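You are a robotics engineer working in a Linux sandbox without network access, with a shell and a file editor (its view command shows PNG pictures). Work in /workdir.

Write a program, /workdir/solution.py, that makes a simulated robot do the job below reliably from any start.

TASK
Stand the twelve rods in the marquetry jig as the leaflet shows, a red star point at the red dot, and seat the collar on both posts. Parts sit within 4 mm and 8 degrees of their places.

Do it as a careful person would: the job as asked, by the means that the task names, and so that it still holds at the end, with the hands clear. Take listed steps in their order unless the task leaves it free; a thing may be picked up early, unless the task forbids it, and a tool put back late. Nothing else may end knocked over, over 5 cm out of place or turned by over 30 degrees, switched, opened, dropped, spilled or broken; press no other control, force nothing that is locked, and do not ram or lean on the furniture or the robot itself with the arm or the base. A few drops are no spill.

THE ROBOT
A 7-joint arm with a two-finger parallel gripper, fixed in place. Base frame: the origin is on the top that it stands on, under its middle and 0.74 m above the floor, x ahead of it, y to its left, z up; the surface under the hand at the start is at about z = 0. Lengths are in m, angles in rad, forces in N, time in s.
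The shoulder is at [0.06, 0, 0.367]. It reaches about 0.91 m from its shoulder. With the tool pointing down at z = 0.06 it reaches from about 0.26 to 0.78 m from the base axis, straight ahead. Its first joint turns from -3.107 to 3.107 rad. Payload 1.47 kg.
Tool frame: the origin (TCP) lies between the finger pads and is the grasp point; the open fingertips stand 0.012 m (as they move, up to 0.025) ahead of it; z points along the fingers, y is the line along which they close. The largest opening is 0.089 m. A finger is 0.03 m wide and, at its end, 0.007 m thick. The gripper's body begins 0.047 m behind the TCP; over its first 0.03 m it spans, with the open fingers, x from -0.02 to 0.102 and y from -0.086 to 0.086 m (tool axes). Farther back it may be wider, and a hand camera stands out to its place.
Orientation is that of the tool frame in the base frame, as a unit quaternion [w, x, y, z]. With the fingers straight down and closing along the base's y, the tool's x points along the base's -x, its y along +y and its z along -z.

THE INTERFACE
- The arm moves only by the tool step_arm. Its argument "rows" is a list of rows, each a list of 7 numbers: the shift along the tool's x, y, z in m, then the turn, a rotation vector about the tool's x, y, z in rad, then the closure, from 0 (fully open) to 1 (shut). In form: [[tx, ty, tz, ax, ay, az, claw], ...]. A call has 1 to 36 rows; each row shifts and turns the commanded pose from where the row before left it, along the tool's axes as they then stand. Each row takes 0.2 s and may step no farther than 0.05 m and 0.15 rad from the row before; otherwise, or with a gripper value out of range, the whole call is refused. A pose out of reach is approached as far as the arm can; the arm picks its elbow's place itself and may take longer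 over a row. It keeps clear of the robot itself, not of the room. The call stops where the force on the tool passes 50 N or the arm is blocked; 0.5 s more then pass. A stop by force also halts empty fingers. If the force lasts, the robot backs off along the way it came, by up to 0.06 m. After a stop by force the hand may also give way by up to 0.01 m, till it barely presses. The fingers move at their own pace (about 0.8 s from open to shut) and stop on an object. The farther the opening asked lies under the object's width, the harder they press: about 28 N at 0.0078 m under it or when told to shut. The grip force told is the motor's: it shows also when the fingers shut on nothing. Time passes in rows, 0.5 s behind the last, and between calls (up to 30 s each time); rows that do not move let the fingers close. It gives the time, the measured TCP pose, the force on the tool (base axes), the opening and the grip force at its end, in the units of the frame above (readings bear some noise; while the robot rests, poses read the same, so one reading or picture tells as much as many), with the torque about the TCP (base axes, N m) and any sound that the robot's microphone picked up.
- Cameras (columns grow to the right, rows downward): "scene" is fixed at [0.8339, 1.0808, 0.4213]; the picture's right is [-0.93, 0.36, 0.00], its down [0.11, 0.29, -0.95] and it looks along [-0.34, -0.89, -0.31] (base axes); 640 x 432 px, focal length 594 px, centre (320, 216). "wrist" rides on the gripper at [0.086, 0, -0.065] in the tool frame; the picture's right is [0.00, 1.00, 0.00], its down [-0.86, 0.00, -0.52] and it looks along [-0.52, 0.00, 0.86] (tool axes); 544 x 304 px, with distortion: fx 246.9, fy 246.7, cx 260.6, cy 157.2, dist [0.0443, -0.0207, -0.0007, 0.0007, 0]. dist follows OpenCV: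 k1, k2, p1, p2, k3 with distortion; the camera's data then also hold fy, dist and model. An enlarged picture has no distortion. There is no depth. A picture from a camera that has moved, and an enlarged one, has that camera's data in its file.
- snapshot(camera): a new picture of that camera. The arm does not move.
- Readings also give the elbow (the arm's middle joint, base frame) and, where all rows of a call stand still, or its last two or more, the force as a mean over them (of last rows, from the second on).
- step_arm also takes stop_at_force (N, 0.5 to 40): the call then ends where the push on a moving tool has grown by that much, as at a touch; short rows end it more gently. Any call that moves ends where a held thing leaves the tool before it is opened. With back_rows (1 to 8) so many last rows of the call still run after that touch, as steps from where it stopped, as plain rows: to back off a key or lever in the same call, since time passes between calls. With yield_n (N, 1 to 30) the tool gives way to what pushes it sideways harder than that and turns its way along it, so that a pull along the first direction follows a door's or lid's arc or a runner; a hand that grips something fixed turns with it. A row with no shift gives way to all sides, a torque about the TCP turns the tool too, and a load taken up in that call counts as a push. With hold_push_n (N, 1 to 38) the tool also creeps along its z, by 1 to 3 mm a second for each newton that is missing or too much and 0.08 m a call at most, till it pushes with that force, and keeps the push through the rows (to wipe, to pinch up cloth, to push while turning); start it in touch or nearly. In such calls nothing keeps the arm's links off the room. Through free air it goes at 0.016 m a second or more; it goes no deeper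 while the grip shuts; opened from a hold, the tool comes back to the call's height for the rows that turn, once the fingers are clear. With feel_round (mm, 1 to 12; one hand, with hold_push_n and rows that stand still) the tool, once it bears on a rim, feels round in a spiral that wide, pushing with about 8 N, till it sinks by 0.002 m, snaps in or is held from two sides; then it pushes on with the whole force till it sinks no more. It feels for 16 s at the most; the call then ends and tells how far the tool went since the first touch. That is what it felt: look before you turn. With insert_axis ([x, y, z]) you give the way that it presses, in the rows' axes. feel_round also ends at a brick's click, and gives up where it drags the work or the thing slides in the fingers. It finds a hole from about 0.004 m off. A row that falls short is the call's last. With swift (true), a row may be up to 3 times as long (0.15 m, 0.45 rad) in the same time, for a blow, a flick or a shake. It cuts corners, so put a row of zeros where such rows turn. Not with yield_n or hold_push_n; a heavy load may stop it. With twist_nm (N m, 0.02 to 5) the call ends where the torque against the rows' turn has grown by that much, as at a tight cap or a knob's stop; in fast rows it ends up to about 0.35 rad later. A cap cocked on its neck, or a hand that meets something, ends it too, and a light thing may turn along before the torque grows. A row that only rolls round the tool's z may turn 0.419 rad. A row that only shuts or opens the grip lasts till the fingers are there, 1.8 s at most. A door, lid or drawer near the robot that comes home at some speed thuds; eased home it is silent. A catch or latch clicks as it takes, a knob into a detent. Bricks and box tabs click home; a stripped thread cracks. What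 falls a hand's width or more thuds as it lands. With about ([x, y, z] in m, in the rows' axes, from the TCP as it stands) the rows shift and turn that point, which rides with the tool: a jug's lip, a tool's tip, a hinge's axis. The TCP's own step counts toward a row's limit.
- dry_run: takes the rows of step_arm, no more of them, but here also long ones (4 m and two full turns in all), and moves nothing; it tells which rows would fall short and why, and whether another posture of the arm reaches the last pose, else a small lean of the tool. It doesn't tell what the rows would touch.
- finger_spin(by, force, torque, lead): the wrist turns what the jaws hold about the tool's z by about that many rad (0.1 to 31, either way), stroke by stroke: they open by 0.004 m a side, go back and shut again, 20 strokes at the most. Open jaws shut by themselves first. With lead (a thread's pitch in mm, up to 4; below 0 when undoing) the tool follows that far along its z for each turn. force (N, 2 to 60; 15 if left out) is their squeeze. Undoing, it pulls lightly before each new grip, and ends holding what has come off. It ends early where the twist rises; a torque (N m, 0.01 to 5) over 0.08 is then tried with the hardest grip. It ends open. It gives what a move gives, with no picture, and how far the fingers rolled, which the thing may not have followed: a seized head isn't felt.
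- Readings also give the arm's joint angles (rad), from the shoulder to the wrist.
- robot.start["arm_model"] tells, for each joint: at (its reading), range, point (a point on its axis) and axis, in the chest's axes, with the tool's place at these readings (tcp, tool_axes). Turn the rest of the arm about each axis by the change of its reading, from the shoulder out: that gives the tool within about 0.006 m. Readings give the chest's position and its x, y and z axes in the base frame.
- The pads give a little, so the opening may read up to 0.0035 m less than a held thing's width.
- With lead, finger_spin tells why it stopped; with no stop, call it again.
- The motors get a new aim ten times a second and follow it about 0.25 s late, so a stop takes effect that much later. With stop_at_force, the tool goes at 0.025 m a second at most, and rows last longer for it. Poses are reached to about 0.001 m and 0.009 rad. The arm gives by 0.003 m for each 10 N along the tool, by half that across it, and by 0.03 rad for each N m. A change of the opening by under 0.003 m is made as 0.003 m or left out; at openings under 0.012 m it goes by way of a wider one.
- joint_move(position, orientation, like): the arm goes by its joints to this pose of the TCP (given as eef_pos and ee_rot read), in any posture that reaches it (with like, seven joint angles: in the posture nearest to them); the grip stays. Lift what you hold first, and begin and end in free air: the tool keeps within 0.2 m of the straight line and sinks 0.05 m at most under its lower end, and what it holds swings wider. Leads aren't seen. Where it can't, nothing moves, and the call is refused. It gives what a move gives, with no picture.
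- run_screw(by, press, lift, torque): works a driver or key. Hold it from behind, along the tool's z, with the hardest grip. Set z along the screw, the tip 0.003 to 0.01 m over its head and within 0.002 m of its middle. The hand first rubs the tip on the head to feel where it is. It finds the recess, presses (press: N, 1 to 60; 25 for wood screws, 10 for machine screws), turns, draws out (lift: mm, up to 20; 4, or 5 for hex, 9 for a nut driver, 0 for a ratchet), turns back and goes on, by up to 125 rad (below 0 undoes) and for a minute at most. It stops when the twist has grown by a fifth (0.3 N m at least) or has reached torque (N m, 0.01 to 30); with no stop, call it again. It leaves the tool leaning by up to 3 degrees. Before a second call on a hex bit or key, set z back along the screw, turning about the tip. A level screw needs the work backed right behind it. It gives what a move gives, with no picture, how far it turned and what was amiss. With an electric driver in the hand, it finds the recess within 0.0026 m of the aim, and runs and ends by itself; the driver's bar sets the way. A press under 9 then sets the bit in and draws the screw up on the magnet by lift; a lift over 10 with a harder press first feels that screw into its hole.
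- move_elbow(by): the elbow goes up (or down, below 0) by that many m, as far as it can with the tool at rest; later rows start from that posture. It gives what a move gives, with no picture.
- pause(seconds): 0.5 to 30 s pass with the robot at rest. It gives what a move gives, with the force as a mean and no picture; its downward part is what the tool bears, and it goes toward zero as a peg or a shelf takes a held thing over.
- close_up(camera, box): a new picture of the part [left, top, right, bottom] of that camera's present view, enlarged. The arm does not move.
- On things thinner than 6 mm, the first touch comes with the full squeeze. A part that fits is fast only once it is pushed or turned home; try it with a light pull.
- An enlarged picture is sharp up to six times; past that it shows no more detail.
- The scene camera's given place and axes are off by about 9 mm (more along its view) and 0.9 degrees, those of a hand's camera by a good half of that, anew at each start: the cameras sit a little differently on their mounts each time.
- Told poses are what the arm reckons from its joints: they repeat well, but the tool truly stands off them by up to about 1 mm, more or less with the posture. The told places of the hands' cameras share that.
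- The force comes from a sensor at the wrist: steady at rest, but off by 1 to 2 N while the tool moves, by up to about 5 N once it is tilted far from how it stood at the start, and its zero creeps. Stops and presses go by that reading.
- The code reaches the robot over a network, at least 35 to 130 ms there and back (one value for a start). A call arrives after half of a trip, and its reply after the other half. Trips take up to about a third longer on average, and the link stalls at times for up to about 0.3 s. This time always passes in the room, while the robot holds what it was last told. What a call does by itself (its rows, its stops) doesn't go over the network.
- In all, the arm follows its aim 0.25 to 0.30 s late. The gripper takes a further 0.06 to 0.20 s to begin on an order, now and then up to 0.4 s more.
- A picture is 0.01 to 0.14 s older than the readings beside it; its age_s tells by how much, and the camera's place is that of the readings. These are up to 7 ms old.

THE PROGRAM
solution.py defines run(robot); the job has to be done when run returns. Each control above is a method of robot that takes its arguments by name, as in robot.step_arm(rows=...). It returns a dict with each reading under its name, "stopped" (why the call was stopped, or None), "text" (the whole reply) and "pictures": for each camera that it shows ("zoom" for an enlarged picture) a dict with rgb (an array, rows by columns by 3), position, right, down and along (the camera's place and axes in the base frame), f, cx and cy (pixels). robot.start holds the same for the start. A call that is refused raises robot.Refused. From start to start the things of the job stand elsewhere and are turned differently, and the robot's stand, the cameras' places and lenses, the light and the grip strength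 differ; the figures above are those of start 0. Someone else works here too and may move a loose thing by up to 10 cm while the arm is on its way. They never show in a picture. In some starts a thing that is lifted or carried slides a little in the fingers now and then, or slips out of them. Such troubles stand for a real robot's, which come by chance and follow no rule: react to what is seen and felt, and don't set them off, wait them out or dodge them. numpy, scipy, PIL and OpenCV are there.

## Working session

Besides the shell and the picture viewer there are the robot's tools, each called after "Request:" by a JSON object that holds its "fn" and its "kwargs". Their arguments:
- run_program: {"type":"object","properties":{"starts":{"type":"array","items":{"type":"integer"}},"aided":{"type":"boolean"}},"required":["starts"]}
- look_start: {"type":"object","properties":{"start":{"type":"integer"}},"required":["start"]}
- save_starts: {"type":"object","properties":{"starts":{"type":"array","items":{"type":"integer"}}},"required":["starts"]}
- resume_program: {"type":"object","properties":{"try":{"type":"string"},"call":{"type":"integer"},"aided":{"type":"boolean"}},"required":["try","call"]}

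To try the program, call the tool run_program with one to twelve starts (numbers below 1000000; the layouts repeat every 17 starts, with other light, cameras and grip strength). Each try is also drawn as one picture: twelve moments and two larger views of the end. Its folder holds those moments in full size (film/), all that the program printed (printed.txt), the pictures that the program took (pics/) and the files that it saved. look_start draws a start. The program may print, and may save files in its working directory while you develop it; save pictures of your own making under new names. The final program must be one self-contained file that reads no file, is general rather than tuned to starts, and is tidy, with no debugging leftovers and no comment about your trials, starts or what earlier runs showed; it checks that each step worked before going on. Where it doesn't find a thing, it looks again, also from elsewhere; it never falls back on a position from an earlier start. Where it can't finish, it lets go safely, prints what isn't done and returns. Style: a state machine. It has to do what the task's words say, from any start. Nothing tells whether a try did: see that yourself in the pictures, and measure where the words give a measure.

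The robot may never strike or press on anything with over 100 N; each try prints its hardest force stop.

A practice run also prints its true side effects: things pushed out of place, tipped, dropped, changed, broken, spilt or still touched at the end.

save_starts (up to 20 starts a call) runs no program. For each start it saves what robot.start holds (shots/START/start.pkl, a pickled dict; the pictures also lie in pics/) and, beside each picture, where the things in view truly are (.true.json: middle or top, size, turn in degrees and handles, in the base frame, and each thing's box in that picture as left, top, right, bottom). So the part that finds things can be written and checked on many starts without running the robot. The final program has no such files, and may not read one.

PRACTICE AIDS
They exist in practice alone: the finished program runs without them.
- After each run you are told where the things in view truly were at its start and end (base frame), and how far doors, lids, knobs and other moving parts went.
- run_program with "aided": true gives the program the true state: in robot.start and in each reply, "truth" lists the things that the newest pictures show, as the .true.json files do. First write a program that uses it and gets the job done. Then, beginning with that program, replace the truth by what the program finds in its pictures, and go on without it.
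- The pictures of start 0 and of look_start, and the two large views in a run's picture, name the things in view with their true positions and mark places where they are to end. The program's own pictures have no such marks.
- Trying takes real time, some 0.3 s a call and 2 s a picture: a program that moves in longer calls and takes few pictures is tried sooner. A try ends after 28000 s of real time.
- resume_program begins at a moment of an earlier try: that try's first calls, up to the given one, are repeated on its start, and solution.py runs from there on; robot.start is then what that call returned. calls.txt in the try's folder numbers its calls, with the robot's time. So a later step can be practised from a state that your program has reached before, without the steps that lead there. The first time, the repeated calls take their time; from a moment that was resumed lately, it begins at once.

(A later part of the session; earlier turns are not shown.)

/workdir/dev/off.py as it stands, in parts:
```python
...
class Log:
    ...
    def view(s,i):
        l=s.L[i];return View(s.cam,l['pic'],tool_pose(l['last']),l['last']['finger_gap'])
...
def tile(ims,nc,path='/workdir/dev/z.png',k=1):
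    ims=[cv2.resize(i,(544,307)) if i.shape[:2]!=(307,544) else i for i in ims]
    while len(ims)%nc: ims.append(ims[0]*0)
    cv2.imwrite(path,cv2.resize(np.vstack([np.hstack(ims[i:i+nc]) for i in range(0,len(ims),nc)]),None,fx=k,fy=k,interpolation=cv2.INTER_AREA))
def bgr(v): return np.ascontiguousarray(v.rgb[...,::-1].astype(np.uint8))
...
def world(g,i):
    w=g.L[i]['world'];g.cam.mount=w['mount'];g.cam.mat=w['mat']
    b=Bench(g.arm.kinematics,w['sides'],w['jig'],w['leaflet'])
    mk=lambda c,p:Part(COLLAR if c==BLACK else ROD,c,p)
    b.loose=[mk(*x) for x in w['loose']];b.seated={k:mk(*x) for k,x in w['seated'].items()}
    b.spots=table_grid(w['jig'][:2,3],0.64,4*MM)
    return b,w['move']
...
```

Request:
{"fn": "run_program", "kwargs": {"starts": [1], "aided": true}}

```text
start 1: the program ran to its end; ended at 1983 s after 1077 calls; force stops 0; side effects: none; picture: runs/016_start1/film.png
truly, at the start (base frame, m): red marquetry rod middle [0.509, 0.233, 0.025], turned -54.0 degrees; yellow marquetry rod middle [0.255, -0.047, 0.025], turned -118.0 degrees; red marquetry rod middle [0.704, 0.215, 0.025], turned 61.0 degrees; yellow marquetry rod middle [0.666, 0.438, 0.025], turned 149.0 degrees; red marquetry rod middle [0.334, -0.094, 0.025], turned -4.0 degrees; yellow marquetry rod middle [0.346, -0.172, 0.025], turned -145.0 degrees; brown marquetry rod middle [0.621, 0.243, 0.025], turned 79.0 degrees; brown marquetry rod middle [0.655, 0.085, 0.025], turned -10.0 degrees; brown marquetry rod middle [0.607, 0.388, 0.025], turned -82.0 degrees; brown marquetry rod middle [0.23, 0.086, 0.025], turned -162.0 degrees; brown marquetry rod middle [0.157, -0.084, 0.025], turned -125.0 degrees; brown marquetry rod middle [0.449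, -0.211, 0.025], turned -81.0 degrees; clamping collar middle [0.397, -0.362, 0.007], turned -51.0 degrees; leaflet middle [0.708, -0.111, 0.133], turned -136.0 degrees
truly, at the end (base frame, m): red marquetry rod middle [0.419, 0.077, 0.037], turned -46.0 degrees; yellow marquetry rod middle [0.441, 0.084, 0.037], turned -106.0 degrees; red marquetry rod middle [0.458, 0.066, 0.037], turned 13.0 degrees; yellow marquetry rod middle [0.576, 0.221, 0.025], turned -150.0 degrees; red marquetry rod middle [0.43, 0.037, 0.037], turned 76.0 degrees; yellow marquetry rod middle [0.412, 0.054, 0.037], turned -165.0 degrees; brown marquetry rod middle [0.447, 0.02, 0.037], turned -165.0 degrees; brown marquetry rod middle [0.476, 0.049, 0.037], turned -105.0 degrees; brown marquetry rod middle [0.465, 0.089, 0.037], turned -46.0 degrees; brown marquetry rod middle [0.424, 0.101, 0.037], turned -166.0 degrees; brown marquetry rod middle [0.394, 0.071, 0.037], turned 74.0 degrees; brown marquetry rod middle [0.406, 0.03, 0.037], turned 136.0 degrees; clamping collar middle [0.397, -0.362, 0.007], turned -51.0 degrees; leaflet middle [0.708, -0.111, 0.133], turned -136.0 degrees
 w 24/40 lean 0/0 effort -0.0
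   [953|214] sight sup 0.86 | true-own 1.0 0.2 -0.0 yaw 0.2 tilt 180
   [955|215] sight sup 0.79 | true-own 0.7 -0.2 -0.0 yaw 0.2 tilt 180
   [961|215] set down 0.1
[964] t=1734 slot None yellow rod at 0.575 0.220 0.025 tilt 0 -> 0.575 0.220 0.025 w 24/40 lean 0/0 effort -0.0
   [967|216] sight sup 0.87 | true-own 0.8 1.3 -0.0 yaw 0.1 tilt 180
   [969|217] sight sup 0.83 | true-own 0.8 0.9 -0.0 yaw -0.1 tilt 180
   [975|217] set down 0.5
[978] t=1765 slot None yellow rod at 0.575 0.220 0.025 tilt 0 -> 0.575 0.220 0.025 w 24/40 lean 0/0 effort -0.0
   [981|218] sight sup 0.85 | true-own 1.0 1.2 -0.0 yaw 0.2 tilt 180
   [983|219] sight sup 0.77 | true-own 0.9 0.8 -0.0 yaw 0.1 tilt 180
   [989|219] set down 0.6
[992] t=1796 slot None yellow rod at 0.575 0.220 0.025 tilt 0 -> 0.575 0.220 0.025 w 24/40 lean 0/0 effort -0.0
   [995|220] sight sup 0.87 | true-own 1.6 0.7 -0.0 yaw 0.0 tilt 180
   [997|221] sight sup 0.76 | true-own 1.6 0.1 -0.0 yaw 0.0 tilt 180
   [1003|221] set down 0.4
[1006] t=1827 slot None yellow rod at 0.575 0.220 0.025 tilt 0 -> 0.575 0.220 0.025 w 24/40 lean 0/0 effort -0.0
   [1009|222] sight sup 0.86 | true-own 1.7 0.4 -0.0 yaw 0.1 tilt 180
   [1011|223] sight sup 0.75 | true-own 1.6 0.1 -0.0 yaw 0.2 tilt 180
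   [1017|223] set down 0.5
[1020] t=1858 slot None yellow rod at 0.575 0.220 0.025 tilt 0 -> 0.575 0.220 0.025 w 24/40 lean 0/0 effort -0.0
   [1023|224] sight sup 0.87 | true-own 1.1 0.3 -0.0 yaw 0.2 tilt 180
   [1025|225] sight sup 0.74 | true-own 1.2 -0.0 -0.0 yaw 0.3 tilt 180
   [1031|225] set down 0.0
[1034] t=1888 slot None yellow rod at 0.575 0.220 0.025 tilt 0 -> 0.575 0.220 0.025 w 24/40 lean 0/0 effort -0.0
   [1037|226] sight sup 0.85 | true-own 0.4 0.3 -0.0 yaw 0.4 tilt 180
   [1039|227] sight sup 0.80 | true-own 0.9 0.3 -0.0 yaw 0.5 tilt 180
   [1045|227] set down 0.3
[1048] t=1919 slot None yellow rod at 0.575 0.220 0.025 tilt 0 -> 0.575 0.220 0.025 w 24/40 lean 0/0 effort -0.0
   [1051|228] sight sup 0.86 | true-own 0.9 1.0 -0.0 yaw 0.3 tilt 180
   [1053|229] sight sup 0.86 | true-own 1.4 0.9 -0.0 yaw 0.3 tilt 180
   [1059|229] set down 0.1
[1062] t=1950 slot None yellow rod at 0.575 0.220 0.025 tilt 0 -> 0.575 0.220 0.025 w 24/40 lean 0/0 effort -0.0
   [1065|230] sight sup 0.85 | true-own 0.8 0.5 -0.0 yaw 0.5 tilt 180
   [1067|231] sight sup 0.83 | true-own 1.0 0.3 -0.0 yaw 0.3 tilt 180
   [1073|231] set down -0.1
Not done: yellow rod (step 12), collar (step 13).
real 1676 s, cpu 405 s
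```

```bash
cd /workdir; head -190 runs/016_start1/printed.txt | grep -v "sight sup 0.[789]" | cut -c1-160
```

```text
   [9|4] scores 0.79 0.84
[9] survey: jig 0.4340 0.0600 45.00 mount 0.0 0.0 0.0 missing [6, 3, 3, 1] seated 0
   [20|9] support 0.74
[20] calibrate: jig 0.4346 0.0596 45.02 mount 4.3 4.5 -10.6 missing [6, 3, 3, 1] seated 0
[30] take_stock: jig 0.4346 0.0596 45.02 mount 4.3 4.5 -10.6 missing [0, 0, 0, 0] seated 0
[30] t=36 slot 0 brown rod at 0.656 0.084 0.025 tilt 0 -> 0.475 0.049 0.037 w 24/40 lean 0/0 effort 0.0 aim -0.0 0.0
   [39|17] grasp sup 0.85 shift -0.1 0.1 -0.0 turn -0.1 0.1 -0.4 | true-own 2.0 1.3 0.5 yaw -0.8 tilt 1
   [43|18] slid gain 0.000 far 0.2 score 0.74 shift 0.1 0.0 0.0 turn 0.0 0.2 -0.0 | true-own 0.8 -1.9 0.3 yaw -0.4 tilt 0
   [46|20] slid gain 0.000 far 0.6 score 0.76 shift 0.1 0.0 -0.5 turn 0.0 0.3 0.0 | true-own 1.0 -0.8 0.9 yaw 0.2 tilt 0
   [49] step_arm stopped: stopped in row 10: the force on the tool changed by as much  F [-0.2, 0.0, 0.2]
   [49|20] inserted True 14.6 [-0.2, 0.0, 0.2]
Setback: the part does not go in.
[51] reroute: jig 0.4346 0.0596 45.02 mount 4.3 4.5 -10.6 missing [1, 0, 0, 0] seated 0
   [55] step_arm stopped: stopped in row 6: the force on the tool changed by as much a F [0.0, -0.2, 0.3]
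   [55|20] set down 5.8
[64] examine: jig 0.4346 0.0596 45.02 mount 4.3 4.5 -10.6 missing [0, 0, 0, 0] seated 0
[64] t=93 slot 0 brown rod at 0.357 0.240 0.025 tilt 0 -> 0.475 0.049 0.037 w 24/40 lean 0/0 effort -0.0 aim -0.0 0.0
   [72|26] grasp sup 0.81 shift -0.2 -0.0 -0.0 turn -0.2 0.1 -0.1 | true-own 1.0 0.1 -0.1 yaw -0.2 tilt 0
   [76|27] slid gain 0.000 far 0.6 score 0.73 shift 0.1 0.0 -0.5 turn 0.0 0.2 0.0 | true-own -1.2 -0.3 0.8 yaw -0.3 tilt 0
   [79|29] slid gain 0.000 far 0.2 score 0.70 shift 0.1 -0.0 0.0 turn 0.0 0.2 0.0 | true-own -0.7 -0.1 -0.5 yaw 0.4 tilt 0
   [82|29] inserted True -0.3 [-0.1, -0.1, -0.2]
   [86|30] confirm 0 sup 0.87 share 1.00 off -0.4 -0.6 -0.5 yaw 0.3 | true-own -0.3 -0.1 0.5 yaw -0.3 tilt 0
[86] t=123 slot 1 brown rod at 0.620 0.241 0.025 tilt 0 -> 0.445 0.019 0.037 w 24/40 lean 0/0 effort 0.2 aim 0.0 0.0
   [94|33] grasp sup 0.72 shift -0.3 -0.4 -0.0 turn -0.2 -0.0 0.0 | true-own 0.3 -0.9 -0.1 yaw 0.1 tilt 0
   [98|34] slid gain 0.000 far 0.6 score 0.60 shift 0.1 -0.0 -0.5 turn 0.0 0.3 0.0 | true-own 2.1 1.7 0.3 yaw 0.1 tilt 0
   [101|36] slid gain 0.000 far 0.6 score 0.60 shift 0.3 -0.0 -0.0 turn -0.0 0.7 0.0 | true-own 2.3 1.1 -0.1 yaw 0.1 tilt 0
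   [104|36] inserted True -0.2 [-0.3, 0.0, -0.2]
   [108|37] confirm 1 sup 0.98 share 1.00 off 1.0 -0.5 -0.8 yaw -0.1 | true-own 0.4 0.6 0.8 yaw 0.1 tilt 0
[108] t=152 slot 2 brown rod at 0.449 -0.213 0.025 tilt 0 -> 0.405 0.030 0.037 w 24/40 lean 0/0 effort 0.2 aim 0.0 -0.0
   [116|40] grasp sup 0.80 shift -0.1 -0.5 0.1 turn -0.1 0.1 0.1 | true-own -0.2 1.9 -0.3 yaw 0.6 tilt 0
   [120|41] slid gain 0.000 far 0.0 score 0.72 shift -0.0 -0.0 0.0 turn 0.0 0.0 0.0 | true-own 2.3 -0.4 0.2 yaw 0.1 tilt 0
   [123|43] slid gain 0.017 far 4.9 score 0.68 shift 1.7 -0.0 -1.6 turn 0.0 4.7 0.0 | true-own 1.4 -0.5 -0.5 yaw -0.0 tilt 0
   [126|43] inserted True -0.5 [-0.3, 0.0, 0.0]
   [130|44] confirm 2 sup 0.91 share 1.00 off -0.2 -1.0 -0.4 yaw 0.6 | true-own 0.6 0.9 0.4 yaw -0.6 tilt 0
[130] t=183 slot 3 brown rod at 0.608 0.388 0.025 tilt 0 -> 0.464 0.089 0.037 w 24/40 lean 0/0 effort 0.2 aim 0.0 -0.0
   [139|47] grasp sup 0.76 shift -0.3 0.0 -0.1 turn -0.2 0.1 0.1 | true-own -0.8 -0.2 -0.1 yaw 0.3 tilt 1
   [144|48] slid gain 0.000 far 0.2 score 0.75 shift 0.1 0.0 0.0 turn -0.0 0.3 0.0 | true-own 0.7 -1.3 -0.5 yaw -0.0 tilt 1
   [147|50] slid gain 0.000 far 0.0 score 0.63 shift 0.0 -0.0 -0.0 turn -0.0 -0.0 -0.0 | true-own 0.5 -1.6 -0.0 yaw -0.0 tilt 1
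   [150|50] inserted True 0.1 [0.1, -0.1, -0.1]
   [154|51] confirm 3 sup 0.93 share 1.00 off 0.2 -0.3 -0.1 yaw 0.3 | true-own 0.3 -0.2 0.1 yaw -0.3 tilt 0
[154] t=214 slot None brown rod at 0.230 0.085 0.025 tilt 0 -> 0.355 0.240 0.025 w 24/40 lean 15/15 effort 0.1
   [166|53] set down 0.2
[169] t=244 slot 4 brown rod at 0.355 0.240 0.025 tilt 0 -> 0.424 0.100 0.037 w 24/40 lean 0/0 effort 0.1 aim 0.0 -0.0
   [177|56] grasp sup 0.70 shift -0.4 -0.1 -0.0 turn -0.0 0.0 -0.2 | true-own 2.2 0.5 0.3 yaw -0.7 tilt 0
   [180|57] slid gain 0.000 far 0.0 score 0.75 shift -0.0 0.0 0.0 turn 0.0 0.0 0.0 | true-own 2.3 -0.7 0.6 yaw -1.1 tilt 0
   [183|59] slid gain 0.000 far 0.6 score 0.68 shift 0.3 -0.0 -0.0 turn -0.0 0.7 0.0 | true-own 1.9 -0.2 0.2 yaw -0.1 tilt 0
   [186|59] inserted True -0.1 [0.1, -0.3, 0.0]
   [190|60] confirm 4 sup 0.93 share 1.00 off 0.7 -0.4 -0.5 yaw -0.5 | true-own 0.5 0.6 0.5 yaw 0.5 tilt 0
[190] t=271 slot None yellow rod at 0.254 -0.051 0.025 tilt 0 -> 0.355 0.240 0.025 w 24/40 lean 15/15 effort 0.1
   [203|62] set down 0.1
[206] t=304 slot None brown rod at 0.153 -0.085 0.025 tilt 0 -> 0.215 -0.340 0.025 w 24/40 lean 45/45 effort 3.0
   [210|63] sight sup 0.67 | true-own 2.1 0.5 0.0 yaw -0.2 tilt 0
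   [222|64] set down -0.2
[225] t=337 slot 5 brown rod at 0.215 -0.340 0.025 tilt 0 -> 0.394 0.070 0.037 w 24/40 lean 0/0 effort 1.7 aim -0.0 0.0
   [233|67] grasp sup 0.83 shift 0.1 0.2 -0.0 turn -0.2 0.1 0.1 | true-own 1.7 -0.4 -0.5 yaw 0.3 tilt 1
   [239|68] slid gain 0.000 far 1.1 score 0.72 shift 0.1 0.0 -1.0 turn 0.0 0.2 -0.0 | true-own 1.0 1.5 -0.5 yaw -0.0 tilt 1
   [242|70] slid gain 0.000 far 0.6 score 0.68 shift 0.1 0.0 -0.5 turn 0.0 0.2 -0.0 | true-own 1.4 1.0 -0.0 yaw -0.0 tilt 1
   [245|70] inserted True -0.2 [0.0, -0.1, -0.2]
   [249|71] confirm 4 sup 0.55 share 1.00 off 0.5 -0.5 0.0 yaw -1.1 | true-own 0.6 0.9 -0.0 yaw 1.1 tilt 0
   [249|71] confirm 5 sup 0.86 share 1.00 off -0.0 -0.0 -0.3 yaw -0.2 | true-own -0.1 0.6 0.3 yaw 0.2 tilt 0
[249] t=370 slot 6 red rod at 0.333 -0.096 0.025 tilt 0 -> 0.417 0.077 0.037 w 24/40 lean 0/0 effort 3.9 aim -0.0 -0.0
   [257|74] grasp sup 0.88 shift 0.3 0.1 -0.2 turn -0.3 0.2 -0.3 | true-own 1.4 -0.3 -0.4 yaw 0.0 tilt 0
   [261|75] slid gain 0.178 far 6.2 score 0.61 shift 0.6 -0.0 5.5 turn -0.0 1.8 0.0 | true-own 0.2 -1.1 -6.2 yaw -0.1 tilt 1
[261] reroute: jig 0.4346 0.0596 45.02 mount 4.3 4.5 -10.6 missing [0, 1, 0, 0] seated 6
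   [265|75] set down 0.6
[268] t=400 slot 6 red rod at 0.507 0.234 0.025 tilt 0 -> 0.417 0.077 0.037 w 24/40 lean 0/0 effort 3.9 aim -0.0 -0.0
   [276|78] grasp sup 0.81 shift -0.5 0.1 -0.3 turn -0.2 0.1 0.5 | true-own -0.2 -1.1 -0.4 yaw 0.4 tilt 1
   [280|79] slid gain 0.003 far 1.5 score 0.62 shift 0.5 -0.0 -0.5 turn 0.0 1.5 0.0 | true-own 0.5 -0.8 -0.8 yaw -0.0 tilt 1
   [283|81] slid gain 0.012 far 4.7 score 0.60 shift 1.7 -0.0 -1.0 turn 0.0 5.0 0.0 | true-own 0.2 -1.8 -0.4 yaw -0.0 tilt 1
   [286|81] inserted True -0.5 [0.0, -0.4, -0.4]
   [290|82] confirm 6 sup 0.76 share 1.00 off 0.2 -2.3 0.2 yaw -1.0 | true-own 0.8 -0.3 -0.2 yaw 0.9 tilt 0
[290] t=427 slot 7 red rod at 0.435 0.340 0.025 tilt 0 -> 0.429 0.036 0.037 w 24/40 lean 0/0 effort 4.0 aim 0.1 -0.2
   [298|85] grasp sup 0.73 shift 0.1 -0.4 -0.2 turn 0.2 0.2 0.5 | true-own 1.6 1.9 -0.3 yaw 1.0 tilt 0
   [302|86] slid gain 0.000 far 0.8 score 0.67 shift 0.2 0.0 0.5 turn -0.0 0.5 -0.0 | true-own 0.2 2.8 -0.2 yaw 1.1 tilt 0
   [305|88] slid gain 0.000 far 0.8 score 0.69 shift 0.2 -0.0 0.5 turn -0.0 0.5 -0.0 | true-own 0.2 1.9 0.0 yaw 1.1 tilt 0
   [308|88] inserted True -0.4 [0.0, -0.4, -0.3]
   [312|89] confirm 6 sup 0.78 share 1.00 off 0.2 -2.2 0.5 yaw 1.4 | true-own 0.9 0.7 -0.5 yaw 0.6 tilt 0
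   [312|89] confirm 7 sup 0.73 share 1.00 off -0.4 -0.7 0.1 yaw 0.2 | true-own 2.4 2.6 -0.1 yaw -0.2 tilt 0
[312] t=458 slot 8 red rod at 0.704 0.214 0.025 tilt 0 -> 0.458 0.066 0.037 w 24/40 lean 0/0 effort 4.0 aim -0.0 -0.0
   [321|92] grasp sup 0.90 shift 0.4 -0.7 -0.1 turn 0.3 0.2 0.4 | true-own -0.9 -0.8 -0.3 yaw 0.4 tilt 0
   [325|93] slid gain 0.000 far 0.8 score 0.57 shift 0.3 0.0 -0.0 turn -0.0 1.0 -0.0 | true-own -1.0 -0.2 -0.6 yaw 0.1 tilt 0
   [328|95] slid gain 0.000 far 0.8 score 0.51 shift 0.3 -0.0 -0.0 turn -0.0 1.0 -0.0 | true-own -1.8 -0.5 -0.1 yaw 0.1 tilt 0
   [331|95] inserted True -0.1 [-0.1, -0.6, 0.0]
   [335|96] confirm 6 sup 0.98 share 1.00 off -0.2 -2.3 0.9 yaw -1.0 | true-own 0.1 1.0 -0.9 yaw 0.0 tilt 0
   [335|96] confirm 8 sup 0.95 share 1.00 off -1.1 0.4 0.0 yaw -1.1 | true-own 1.0 0.6 -0.0 yaw -1.0 tilt 0
[335] t=489 slot 9 yellow rod at 0.355 0.240 0.025 tilt 0 -> 0.441 0.083 0.037 w 24/40 lean 0/0 effort 4.2 aim -0.0 -0.0
   [343|99] grasp sup 0.75 shift -0.5 -0.3 -0.3 turn 0.1 0.2 0.7 | true-own 1.7 1.8 0.0 yaw 0.2 tilt 0
   [347|100] slid gain 0.011 far 3.3 score 0.63 shift 1.1 -0.0 -1.0 turn 0.0 3.2 -0.0 | true-own 0.5 -1.5 0.2 yaw 0.7 tilt 0
   [350|102] slid gain 0.000 far 0.8 score 0.60 shift 0.2 -0.0 -0.5 turn -0.0 0.5 -0.0 | true-own 0.5 -1.3 0.2 yaw 0.8 tilt 0
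   [352] step_arm stopped: stopped in row 5: the force on the tool changed by as much a F [-0.5, -0.3, 0.6]
   [352|102] inserted False 1000.0 [-0.5, -0.3, 0.6]
Setback: the part does not go in.
[354] reroute: jig 0.4346 0.0596 45.02 mount 4.3 4.5 -10.6 missing [0, 0, 1, 0] seated 9
   [358] step_arm stopped: stopped in row 7: the force on the tool changed by as much a F [-0.4, -0.4, 0.6]
   [358|102] set down 4.4
   [367|105] confirm 1 sup 0.51 share 1.00 off 1.9 -0.1 0.8 yaw 0.4 | true-own 0.1 -0.3 -0.8 yaw 0.6 tilt 0
   [367|105] confirm 3 sup 0.53 share 1.00 off -1.5 -1.4 1.0 yaw -1.7 | true-own -0.2 1.7 -1.0 yaw 2.7 tilt 0
   [367|105] confirm 6 sup 0.78 share 1.00 off -0.2 -2.6 0.7 yaw -0.5 | true-own -0.1 1.3 -0.7 yaw -0.5 tilt 0
   [367|105] confirm 7 sup 0.60 share 1.00 off -0.4 0.0 1.6 yaw -0.5 | true-own 1.9 2.1 -1.6 yaw 0.5 tilt 0
   [367|105] confirm 8 sup 0.73 share 1.00 off -1.4 0.3 1.1 yaw -1.9 | true-own 1.2 0.9 -1.1 yaw -0.1 tilt 0
[367] examine: jig 0.4346 0.0596 45.02 mount 4.3 4.5 -10.6 missing [0, 0, 0, 0] seated 9
[367] t=540 slot 9 yellow rod at 0.357 0.242 0.025 tilt 0 -> 0.441 0.083 0.037 w 24/40 lean 0/0 effort 4.2 aim 0.2 0.1
   [375|108] grasp sup 0.76 shift -0.4 -0.4 -0.1 turn -0.2 0.1 -0.5 | true-own 1.2 0.4 -0.1 yaw -0.7 tilt 0
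   [379|109] slid gain 0.000 far 1.1 score 0.65 shift 0.3 -0.0 -0.5 turn 0.0 1.0 -0.0 | true-own -0.6 -0.7 0.4 yaw -0.3 tilt 1
   [382|111] slid gain 0.002 far 1.5 score 0.65 shift 0.5 0.0 -0.5 turn -0.0 1.5 -0.0 | true-own -0.6 -0.3 -0.4 yaw -0.8 tilt 0
   [385|111] inserted True -0.5 [-0.2, -0.2, -0.1]
   [389|112] confirm 9 sup 1.00 share 1.00 off 0.8 0.6 0.1 yaw -0.3 | true-own -0.0 -0.1 -0.1 yaw -0.7 tilt 0
[389] t=571 slot 10 yellow rod at 0.345 -0.174 0.025 tilt 0 -> 0.411 0.053 0.037 w 24/40 lean 0/0 effort 4.3 aim -0.5 -0.3
   [397|115] grasp sup 0.80 shift -0.7 -0.6 0.0 turn 0.1 0.0 -0.7 | true-own -1.5 0.0 0.0 yaw -0.6 tilt 1
   [401|116] slid gain 0.000 far 0.4 score 0.63 shift 0.2 -0.0 0.0 turn -0.0 0.5 -0.0 | true-own 2.3 -0.5 0.6 yaw -0.9 tilt 1
   [404|118] slid gain 0.000 far 0.2 score 0.58 shift 0.1 0.0 0.0 turn -0.0 0.2 0.0 | true-own 1.2 -0.6 0.4 yaw -1.0 tilt 1
   [406] step_arm stopped: stopped in row 5: the force on the tool changed by as much a F [-0.2, -0.3, -0.2]
   [406|118] inserted False 1000.0 [-0.2, -0.3, -0.2]
Setback: the part does not go in.
[408] reroute: jig 0.4346 0.0596 45.02 mount 4.3 4.5 -10.6 missing [0, 0, 1, 0] seated 10
   [412|118] set down -0.3
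   [421|121] confirm 3 sup 0.45 share 1.00 off -1.5 -2.2 1.1 yaw -1.9 | true-own 0.2 2.2 -1.1 yaw 0.9 tilt 0
   [421|121] confirm 9 sup 0.62 share 1.00 off 0.3 0.4 1.3 yaw -1.2 | true-own 0.1 0.5 -1.3 yaw 0.2 tilt 0
[421] examine: jig 0.4346 0.0596 45.02 mount 4.3 4.5 -10.6 missing [0, 0, 0, 0] seated 10
[421] t=618 slot 10 yellow rod at 0.356 0.240 0.025 tilt 0 -> 0.411 0.053 0.037 w 24/40 lean 0/0 effort 4.3 aim -0.1 -0.2
   [429|124] grasp sup 0.81 shift -0.1 -0.3 -0.3 turn -0.3 0.2 -0.4 | true-own 1.2 -0.4 0.1 yaw -0.3 tilt 0
   [433|125] slid gain 0.000 far 0.4 score 0.79 shift 0.2 0.0 0.0 turn 0.0 0.5 0.0 | true-own -1.0 1.5 -0.2 yaw -0.7 tilt 1
   [436|127] slid gain 0.000 far 0.4 score 0.79 shift 0.2 0.0 0.0 turn -0.0 0.5 -0.0 | true-own -1.3 1.3 0.1 yaw -0.2 tilt 1
   [439|127] inserted True 0.2 [-0.1, -0.5, -0.1]
   [443|128] confirm 4 sup 0.66 share 1.00 off -0.9 0.2 1.6 yaw 1.2 | true-own 1.0 1.3 -1.6 yaw -2.3 tilt 0
   [443|128] confirm 10 sup 0.60 share 1.00 off 0.4 -0.6 0.1 yaw -0.6 | true-own 0.1 0.8 -0.1 yaw 0.6 tilt 0
[443] t=650 slot None yellow rod at 0.665 0.437 0.025 tilt 0 -> 0.515 0.340 0.025 w 24/40 lean 15/15 effort 0.1
   [449|130] sight sup 0.68 | true-own -1.4 1.6 0.0 yaw 0.9 tilt 0
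   [456|130] set down 0.2
[459] t=689 slot 11 yellow rod at 0.515 0.340 0.025 tilt 0 -> 0.452 0.043 0.037 w 24/40 lean 0/0 effort 4.4 aim 0.0 0.3
   [467|133] grasp sup 0.82 shift 0.2 -0.1 -0.3 turn -0.3 0.2 -0.3 | true-own 1.3 0.1 -0.3 yaw -0.2 tilt 0
   [471|134] slid gain 0.190 far 4.1 score 0.72 shift 0.1 -0.0 4.0 turn -0.0 0.2 -0.0 | true-own 0.4 1.8 -4.7 yaw -0.9 tilt 0
[471] reroute: jig 0.4346 0.0596 45.02 mount 4.3 4.5 -10.6 missing [0, 0, 1, 0] seated 11
   [475|134] set down 0.4
[478] t=722 slot 11 yellow rod at 0.575 0.220 0.025 tilt 0 -> 0.452 0.043 0.037 w 24/40 lean 0/0 effort 4.4 aim 0.0 0.3
   [486|137] grasp sup 0.80 shift -0.1 0.2 -0.4 turn -0.3 0.3 -0.2 | true-own 1.7 0.6 -0.0 yaw 0.2 tilt 0
   [487] step_arm stopped: stopped in row 5: the held thing left the tool; the commande F [-0.2, -0.8, -0.1]
Setback: the part slipped out.
[493] search: jig 0.4346 0.0596 45.02 mount 4.3 4.5 -10.6 missing [0, 0, 0, 0] seated 11
[493] t=741 slot None yellow rod at 0.641 0.207 0.012 tilt 90 -> 0.595 0.200 0.025 w 24/31 lean 36/70 effort 2.7
   [505|141] set down 0.1
[508] t=770 slot 11 yellow rod at 0.595 0.200 0.025 tilt 0 -> 0.452 0.043 0.037 w 24/40 lean 0/0 effort 4.4 aim 0.0 0.3
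   [516|144] grasp sup 0.71 shift -0.3 -0.2 -0.4 turn -0.3 0.2 -0.2 | true-own -1.8 -0.0 -0.0 yaw 0.5 tilt 180
   [520|145] slid gain 0.000 far 0.8 score 0.70 shift 0.3 -0.0 0.0 turn 0.0 1.0 0.0 | true-own -0.0 2.2 0.3 yaw 0.2 tilt 180
   [523|147] slid gain 0.000 far 0.8 score 0.64 shift 0.3 -0.0 0.0 turn 0.0 1.0 0.0 | true-own -0.2 2.4 -0.4 yaw 0.2 tilt 180
   [525] step_arm stopped: stopped in row 5: the force on the tool changed by as much a F [-0.1, -0.4, 0.8]
```

```bash
cd /workdir; sed -n 191,262p runs/016_start1/printed.txt | grep -v "sight sup 0.[789]" | cut -c1-160; ls runs/016_start1 | head -20; cat runs/016_start1/calls.txt | sed -n 44,52p
```

```text
   [525|147] inserted False 1000.0 [-0.1, -0.4, 0.8]
Setback: the part does not go in.
[527] reroute: jig 0.4346 0.0596 45.02 mount 4.3 4.5 -10.6 missing [0, 0, 1, 0] seated 11
   [531|147] set down 0.1
   [540|150] confirm 1 sup 0.60 share 1.00 off 2.2 -0.7 0.8 yaw 0.3 | true-own -0.5 -0.1 -0.8 yaw -0.3 tilt 0
   [540|150] confirm 3 sup 0.56 share 1.00 off -1.5 -2.1 0.8 yaw -2.2 | true-own 0.2 2.2 -0.8 yaw 1.2 tilt 0
   [540|150] confirm 7 sup 0.59 share 1.00 off 1.7 0.4 1.8 yaw -1.0 | true-own 0.7 -0.7 -1.8 yaw 2.0 tilt 0
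   [540|150] confirm 10 sup 0.93 share 1.00 off 0.4 -0.3 1.1 yaw -0.8 | true-own 0.3 0.6 -1.1 yaw 0.7 tilt 0
[540] examine: jig 0.4346 0.0596 45.02 mount 4.3 4.5 -10.6 missing [0, 0, 0, 0] seated 11
[540] t=820 slot 11 yellow rod at 0.575 0.220 0.025 tilt 0 -> 0.452 0.043 0.037 w 24/40 lean 0/0 effort 4.5 aim 0.2 0.5
   [548|153] grasp sup 0.80 shift -0.1 0.1 -0.5 turn -0.3 0.2 0.0 | true-own 2.2 0.5 0.1 yaw -0.7 tilt 180
   [552|154] slid gain 0.000 far 1.0 score 0.57 shift 0.3 0.0 -0.5 turn 0.0 0.8 -0.0 | true-own 0.5 -0.9 0.5 yaw -0.9 tilt 180
   [555|156] slid gain 0.023 far 3.3 score 0.64 shift 1.1 -0.0 -1.0 turn -0.0 3.2 -0.0 | true-own 0.4 -1.0 -0.4 yaw -1.1 tilt 180
   [557] step_arm stopped: stopped in row 5: the force on the tool changed by as much a F [-0.6, -0.4, 0.8]
   [557|156] inserted False 1000.0 [-0.6, -0.4, 0.8]
Setback: the part does not go in.
[559] reroute: jig 0.4346 0.0596 45.02 mount 4.3 4.5 -10.6 missing [0, 0, 1, 0] seated 11
   [563|156] set down 0.2
   [572|159] confirm 1 sup 0.64 share 1.00 off 2.0 -0.4 0.7 yaw 0.6 | true-own -0.2 -0.2 -0.7 yaw -0.7 tilt 0
   [572|159] confirm 3 sup 0.57 share 1.00 off -1.6 -2.0 0.9 yaw -2.1 | true-own 0.4 2.2 -0.9 yaw 1.0 tilt 0
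   [572|159] confirm 7 sup 0.70 share 1.00 off 1.5 0.5 1.9 yaw -1.8 | true-own 1.0 -0.6 -1.9 yaw 2.8 tilt 0
   [572|159] confirm 10 sup 0.91 share 1.00 off 0.4 -0.2 1.2 yaw -0.6 | true-own 0.4 0.5 -1.2 yaw 0.6 tilt 0
[572] examine: jig 0.4346 0.0596 45.02 mount 4.3 4.5 -10.6 missing [0, 0, 0, 0] seated 11
[572] t=867 slot None yellow rod at 0.575 0.220 0.025 tilt 0 -> 0.575 0.220 0.025 w 24/40 lean 0/0 effort -0.0
   [583|161] set down 0.2
[586] t=902 slot None yellow rod at 0.575 0.220 0.025 tilt 0 -> 0.575 0.220 0.025 w 24/40 lean 0/0 effort -0.0
   [597|163] set down 0.2
[600] t=933 slot None yellow rod at 0.575 0.220 0.025 tilt 0 -> 0.575 0.220 0.025 w 24/40 lean 0/0 effort -0.0
   [611|165] set down 0.8
[614] t=964 slot None yellow rod at 0.575 0.220 0.025 tilt 0 -> 0.575 0.220 0.025 w 24/40 lean 0/0 effort -0.0
   [625|167] set down 0.0
[628] t=995 slot None yellow rod at 0.575 0.220 0.025 tilt 0 -> 0.575 0.220 0.025 w 24/40 lean 0/0 effort -0.0
   [639|169] set down 0.3
[642] t=1026 slot None yellow rod at 0.575 0.220 0.025 tilt 0 -> 0.575 0.220 0.025 w 24/40 lean 0/0 effort -0.0
   [653|171] set down 0.0
[656] t=1057 slot None yellow rod at 0.575 0.220 0.025 tilt 0 -> 0.575 0.220 0.025 w 24/40 lean 0/0 effort -0.0
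   [667|173] set down 0.5
[670] t=1087 slot None yellow rod at 0.575 0.220 0.025 tilt 0 -> 0.575 0.220 0.025 w 24/40 lean 0/0 effort -0.0
   [681|175] set down 0.6
[684] t=1118 slot None yellow rod at 0.575 0.220 0.025 tilt 0 -> 0.575 0.220 0.025 w 24/40 lean 0/0 effort -0.0
   [695] step_arm stopped: stopped in row 7: the force on the tool changed by as much a F [-0.6, -0.3, 0.3]
   [695|177] set down 0.0
[698] t=1149 slot None yellow rod at 0.575 0.220 0.025 tilt 0 -> 0.575 0.220 0.025 w 24/40 lean 0/0 effort -0.0
   [709|179] set down 0.4
[712] t=1180 slot None yellow rod at 0.575 0.220 0.025 tilt 0 -> 0.575 0.220 0.025 w 24/40 lean 0/0 effort -0.0
   [723|181] set down 0.3
[726] t=1210 slot None yellow rod at 0.575 0.220 0.025 tilt 0 -> 0.575 0.220 0.025 w 24/40 lean 0/0 effort -0.0
calls.txt
film
film.png
log00.pkl
log01.pkl
log02.pkl
log03.pkl
pics
printed.txt
solution.py
44 61.8 s step_arm
45 61.9 s close_up
46 62.0 s close_up
47 63.1 s step_arm
48 64.8 s step_arm
49 67.4 s step_arm
50 69.3 s step_arm
51 70.1 s step_arm
52 72.3 s joint_move
```

```bash
cd /workdir/dev; cat > v1.py <<'E'
from off import *
g=Log(sys.argv[1]);ims=[]
for i in map(int,sys.argv[2].split()):
    b,m=world(g,i);v=g.view(i)
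    im=(255*(bgr(v)/255.)**0.6).astype(np.uint8)
    cv2.putText(im,str(i),(4,16),0,0.5,(255,255,0),1)
    ims.append(im)
tile(ims,int(sys.argv[3]),k=float(sys.argv[4]) if len(sys.argv)>4 else 1)
print('ok')
E
python3 v1.py 016_start1 "17 19 101 96 112 117 128 146" 2 1.3
```

```text
ok
```

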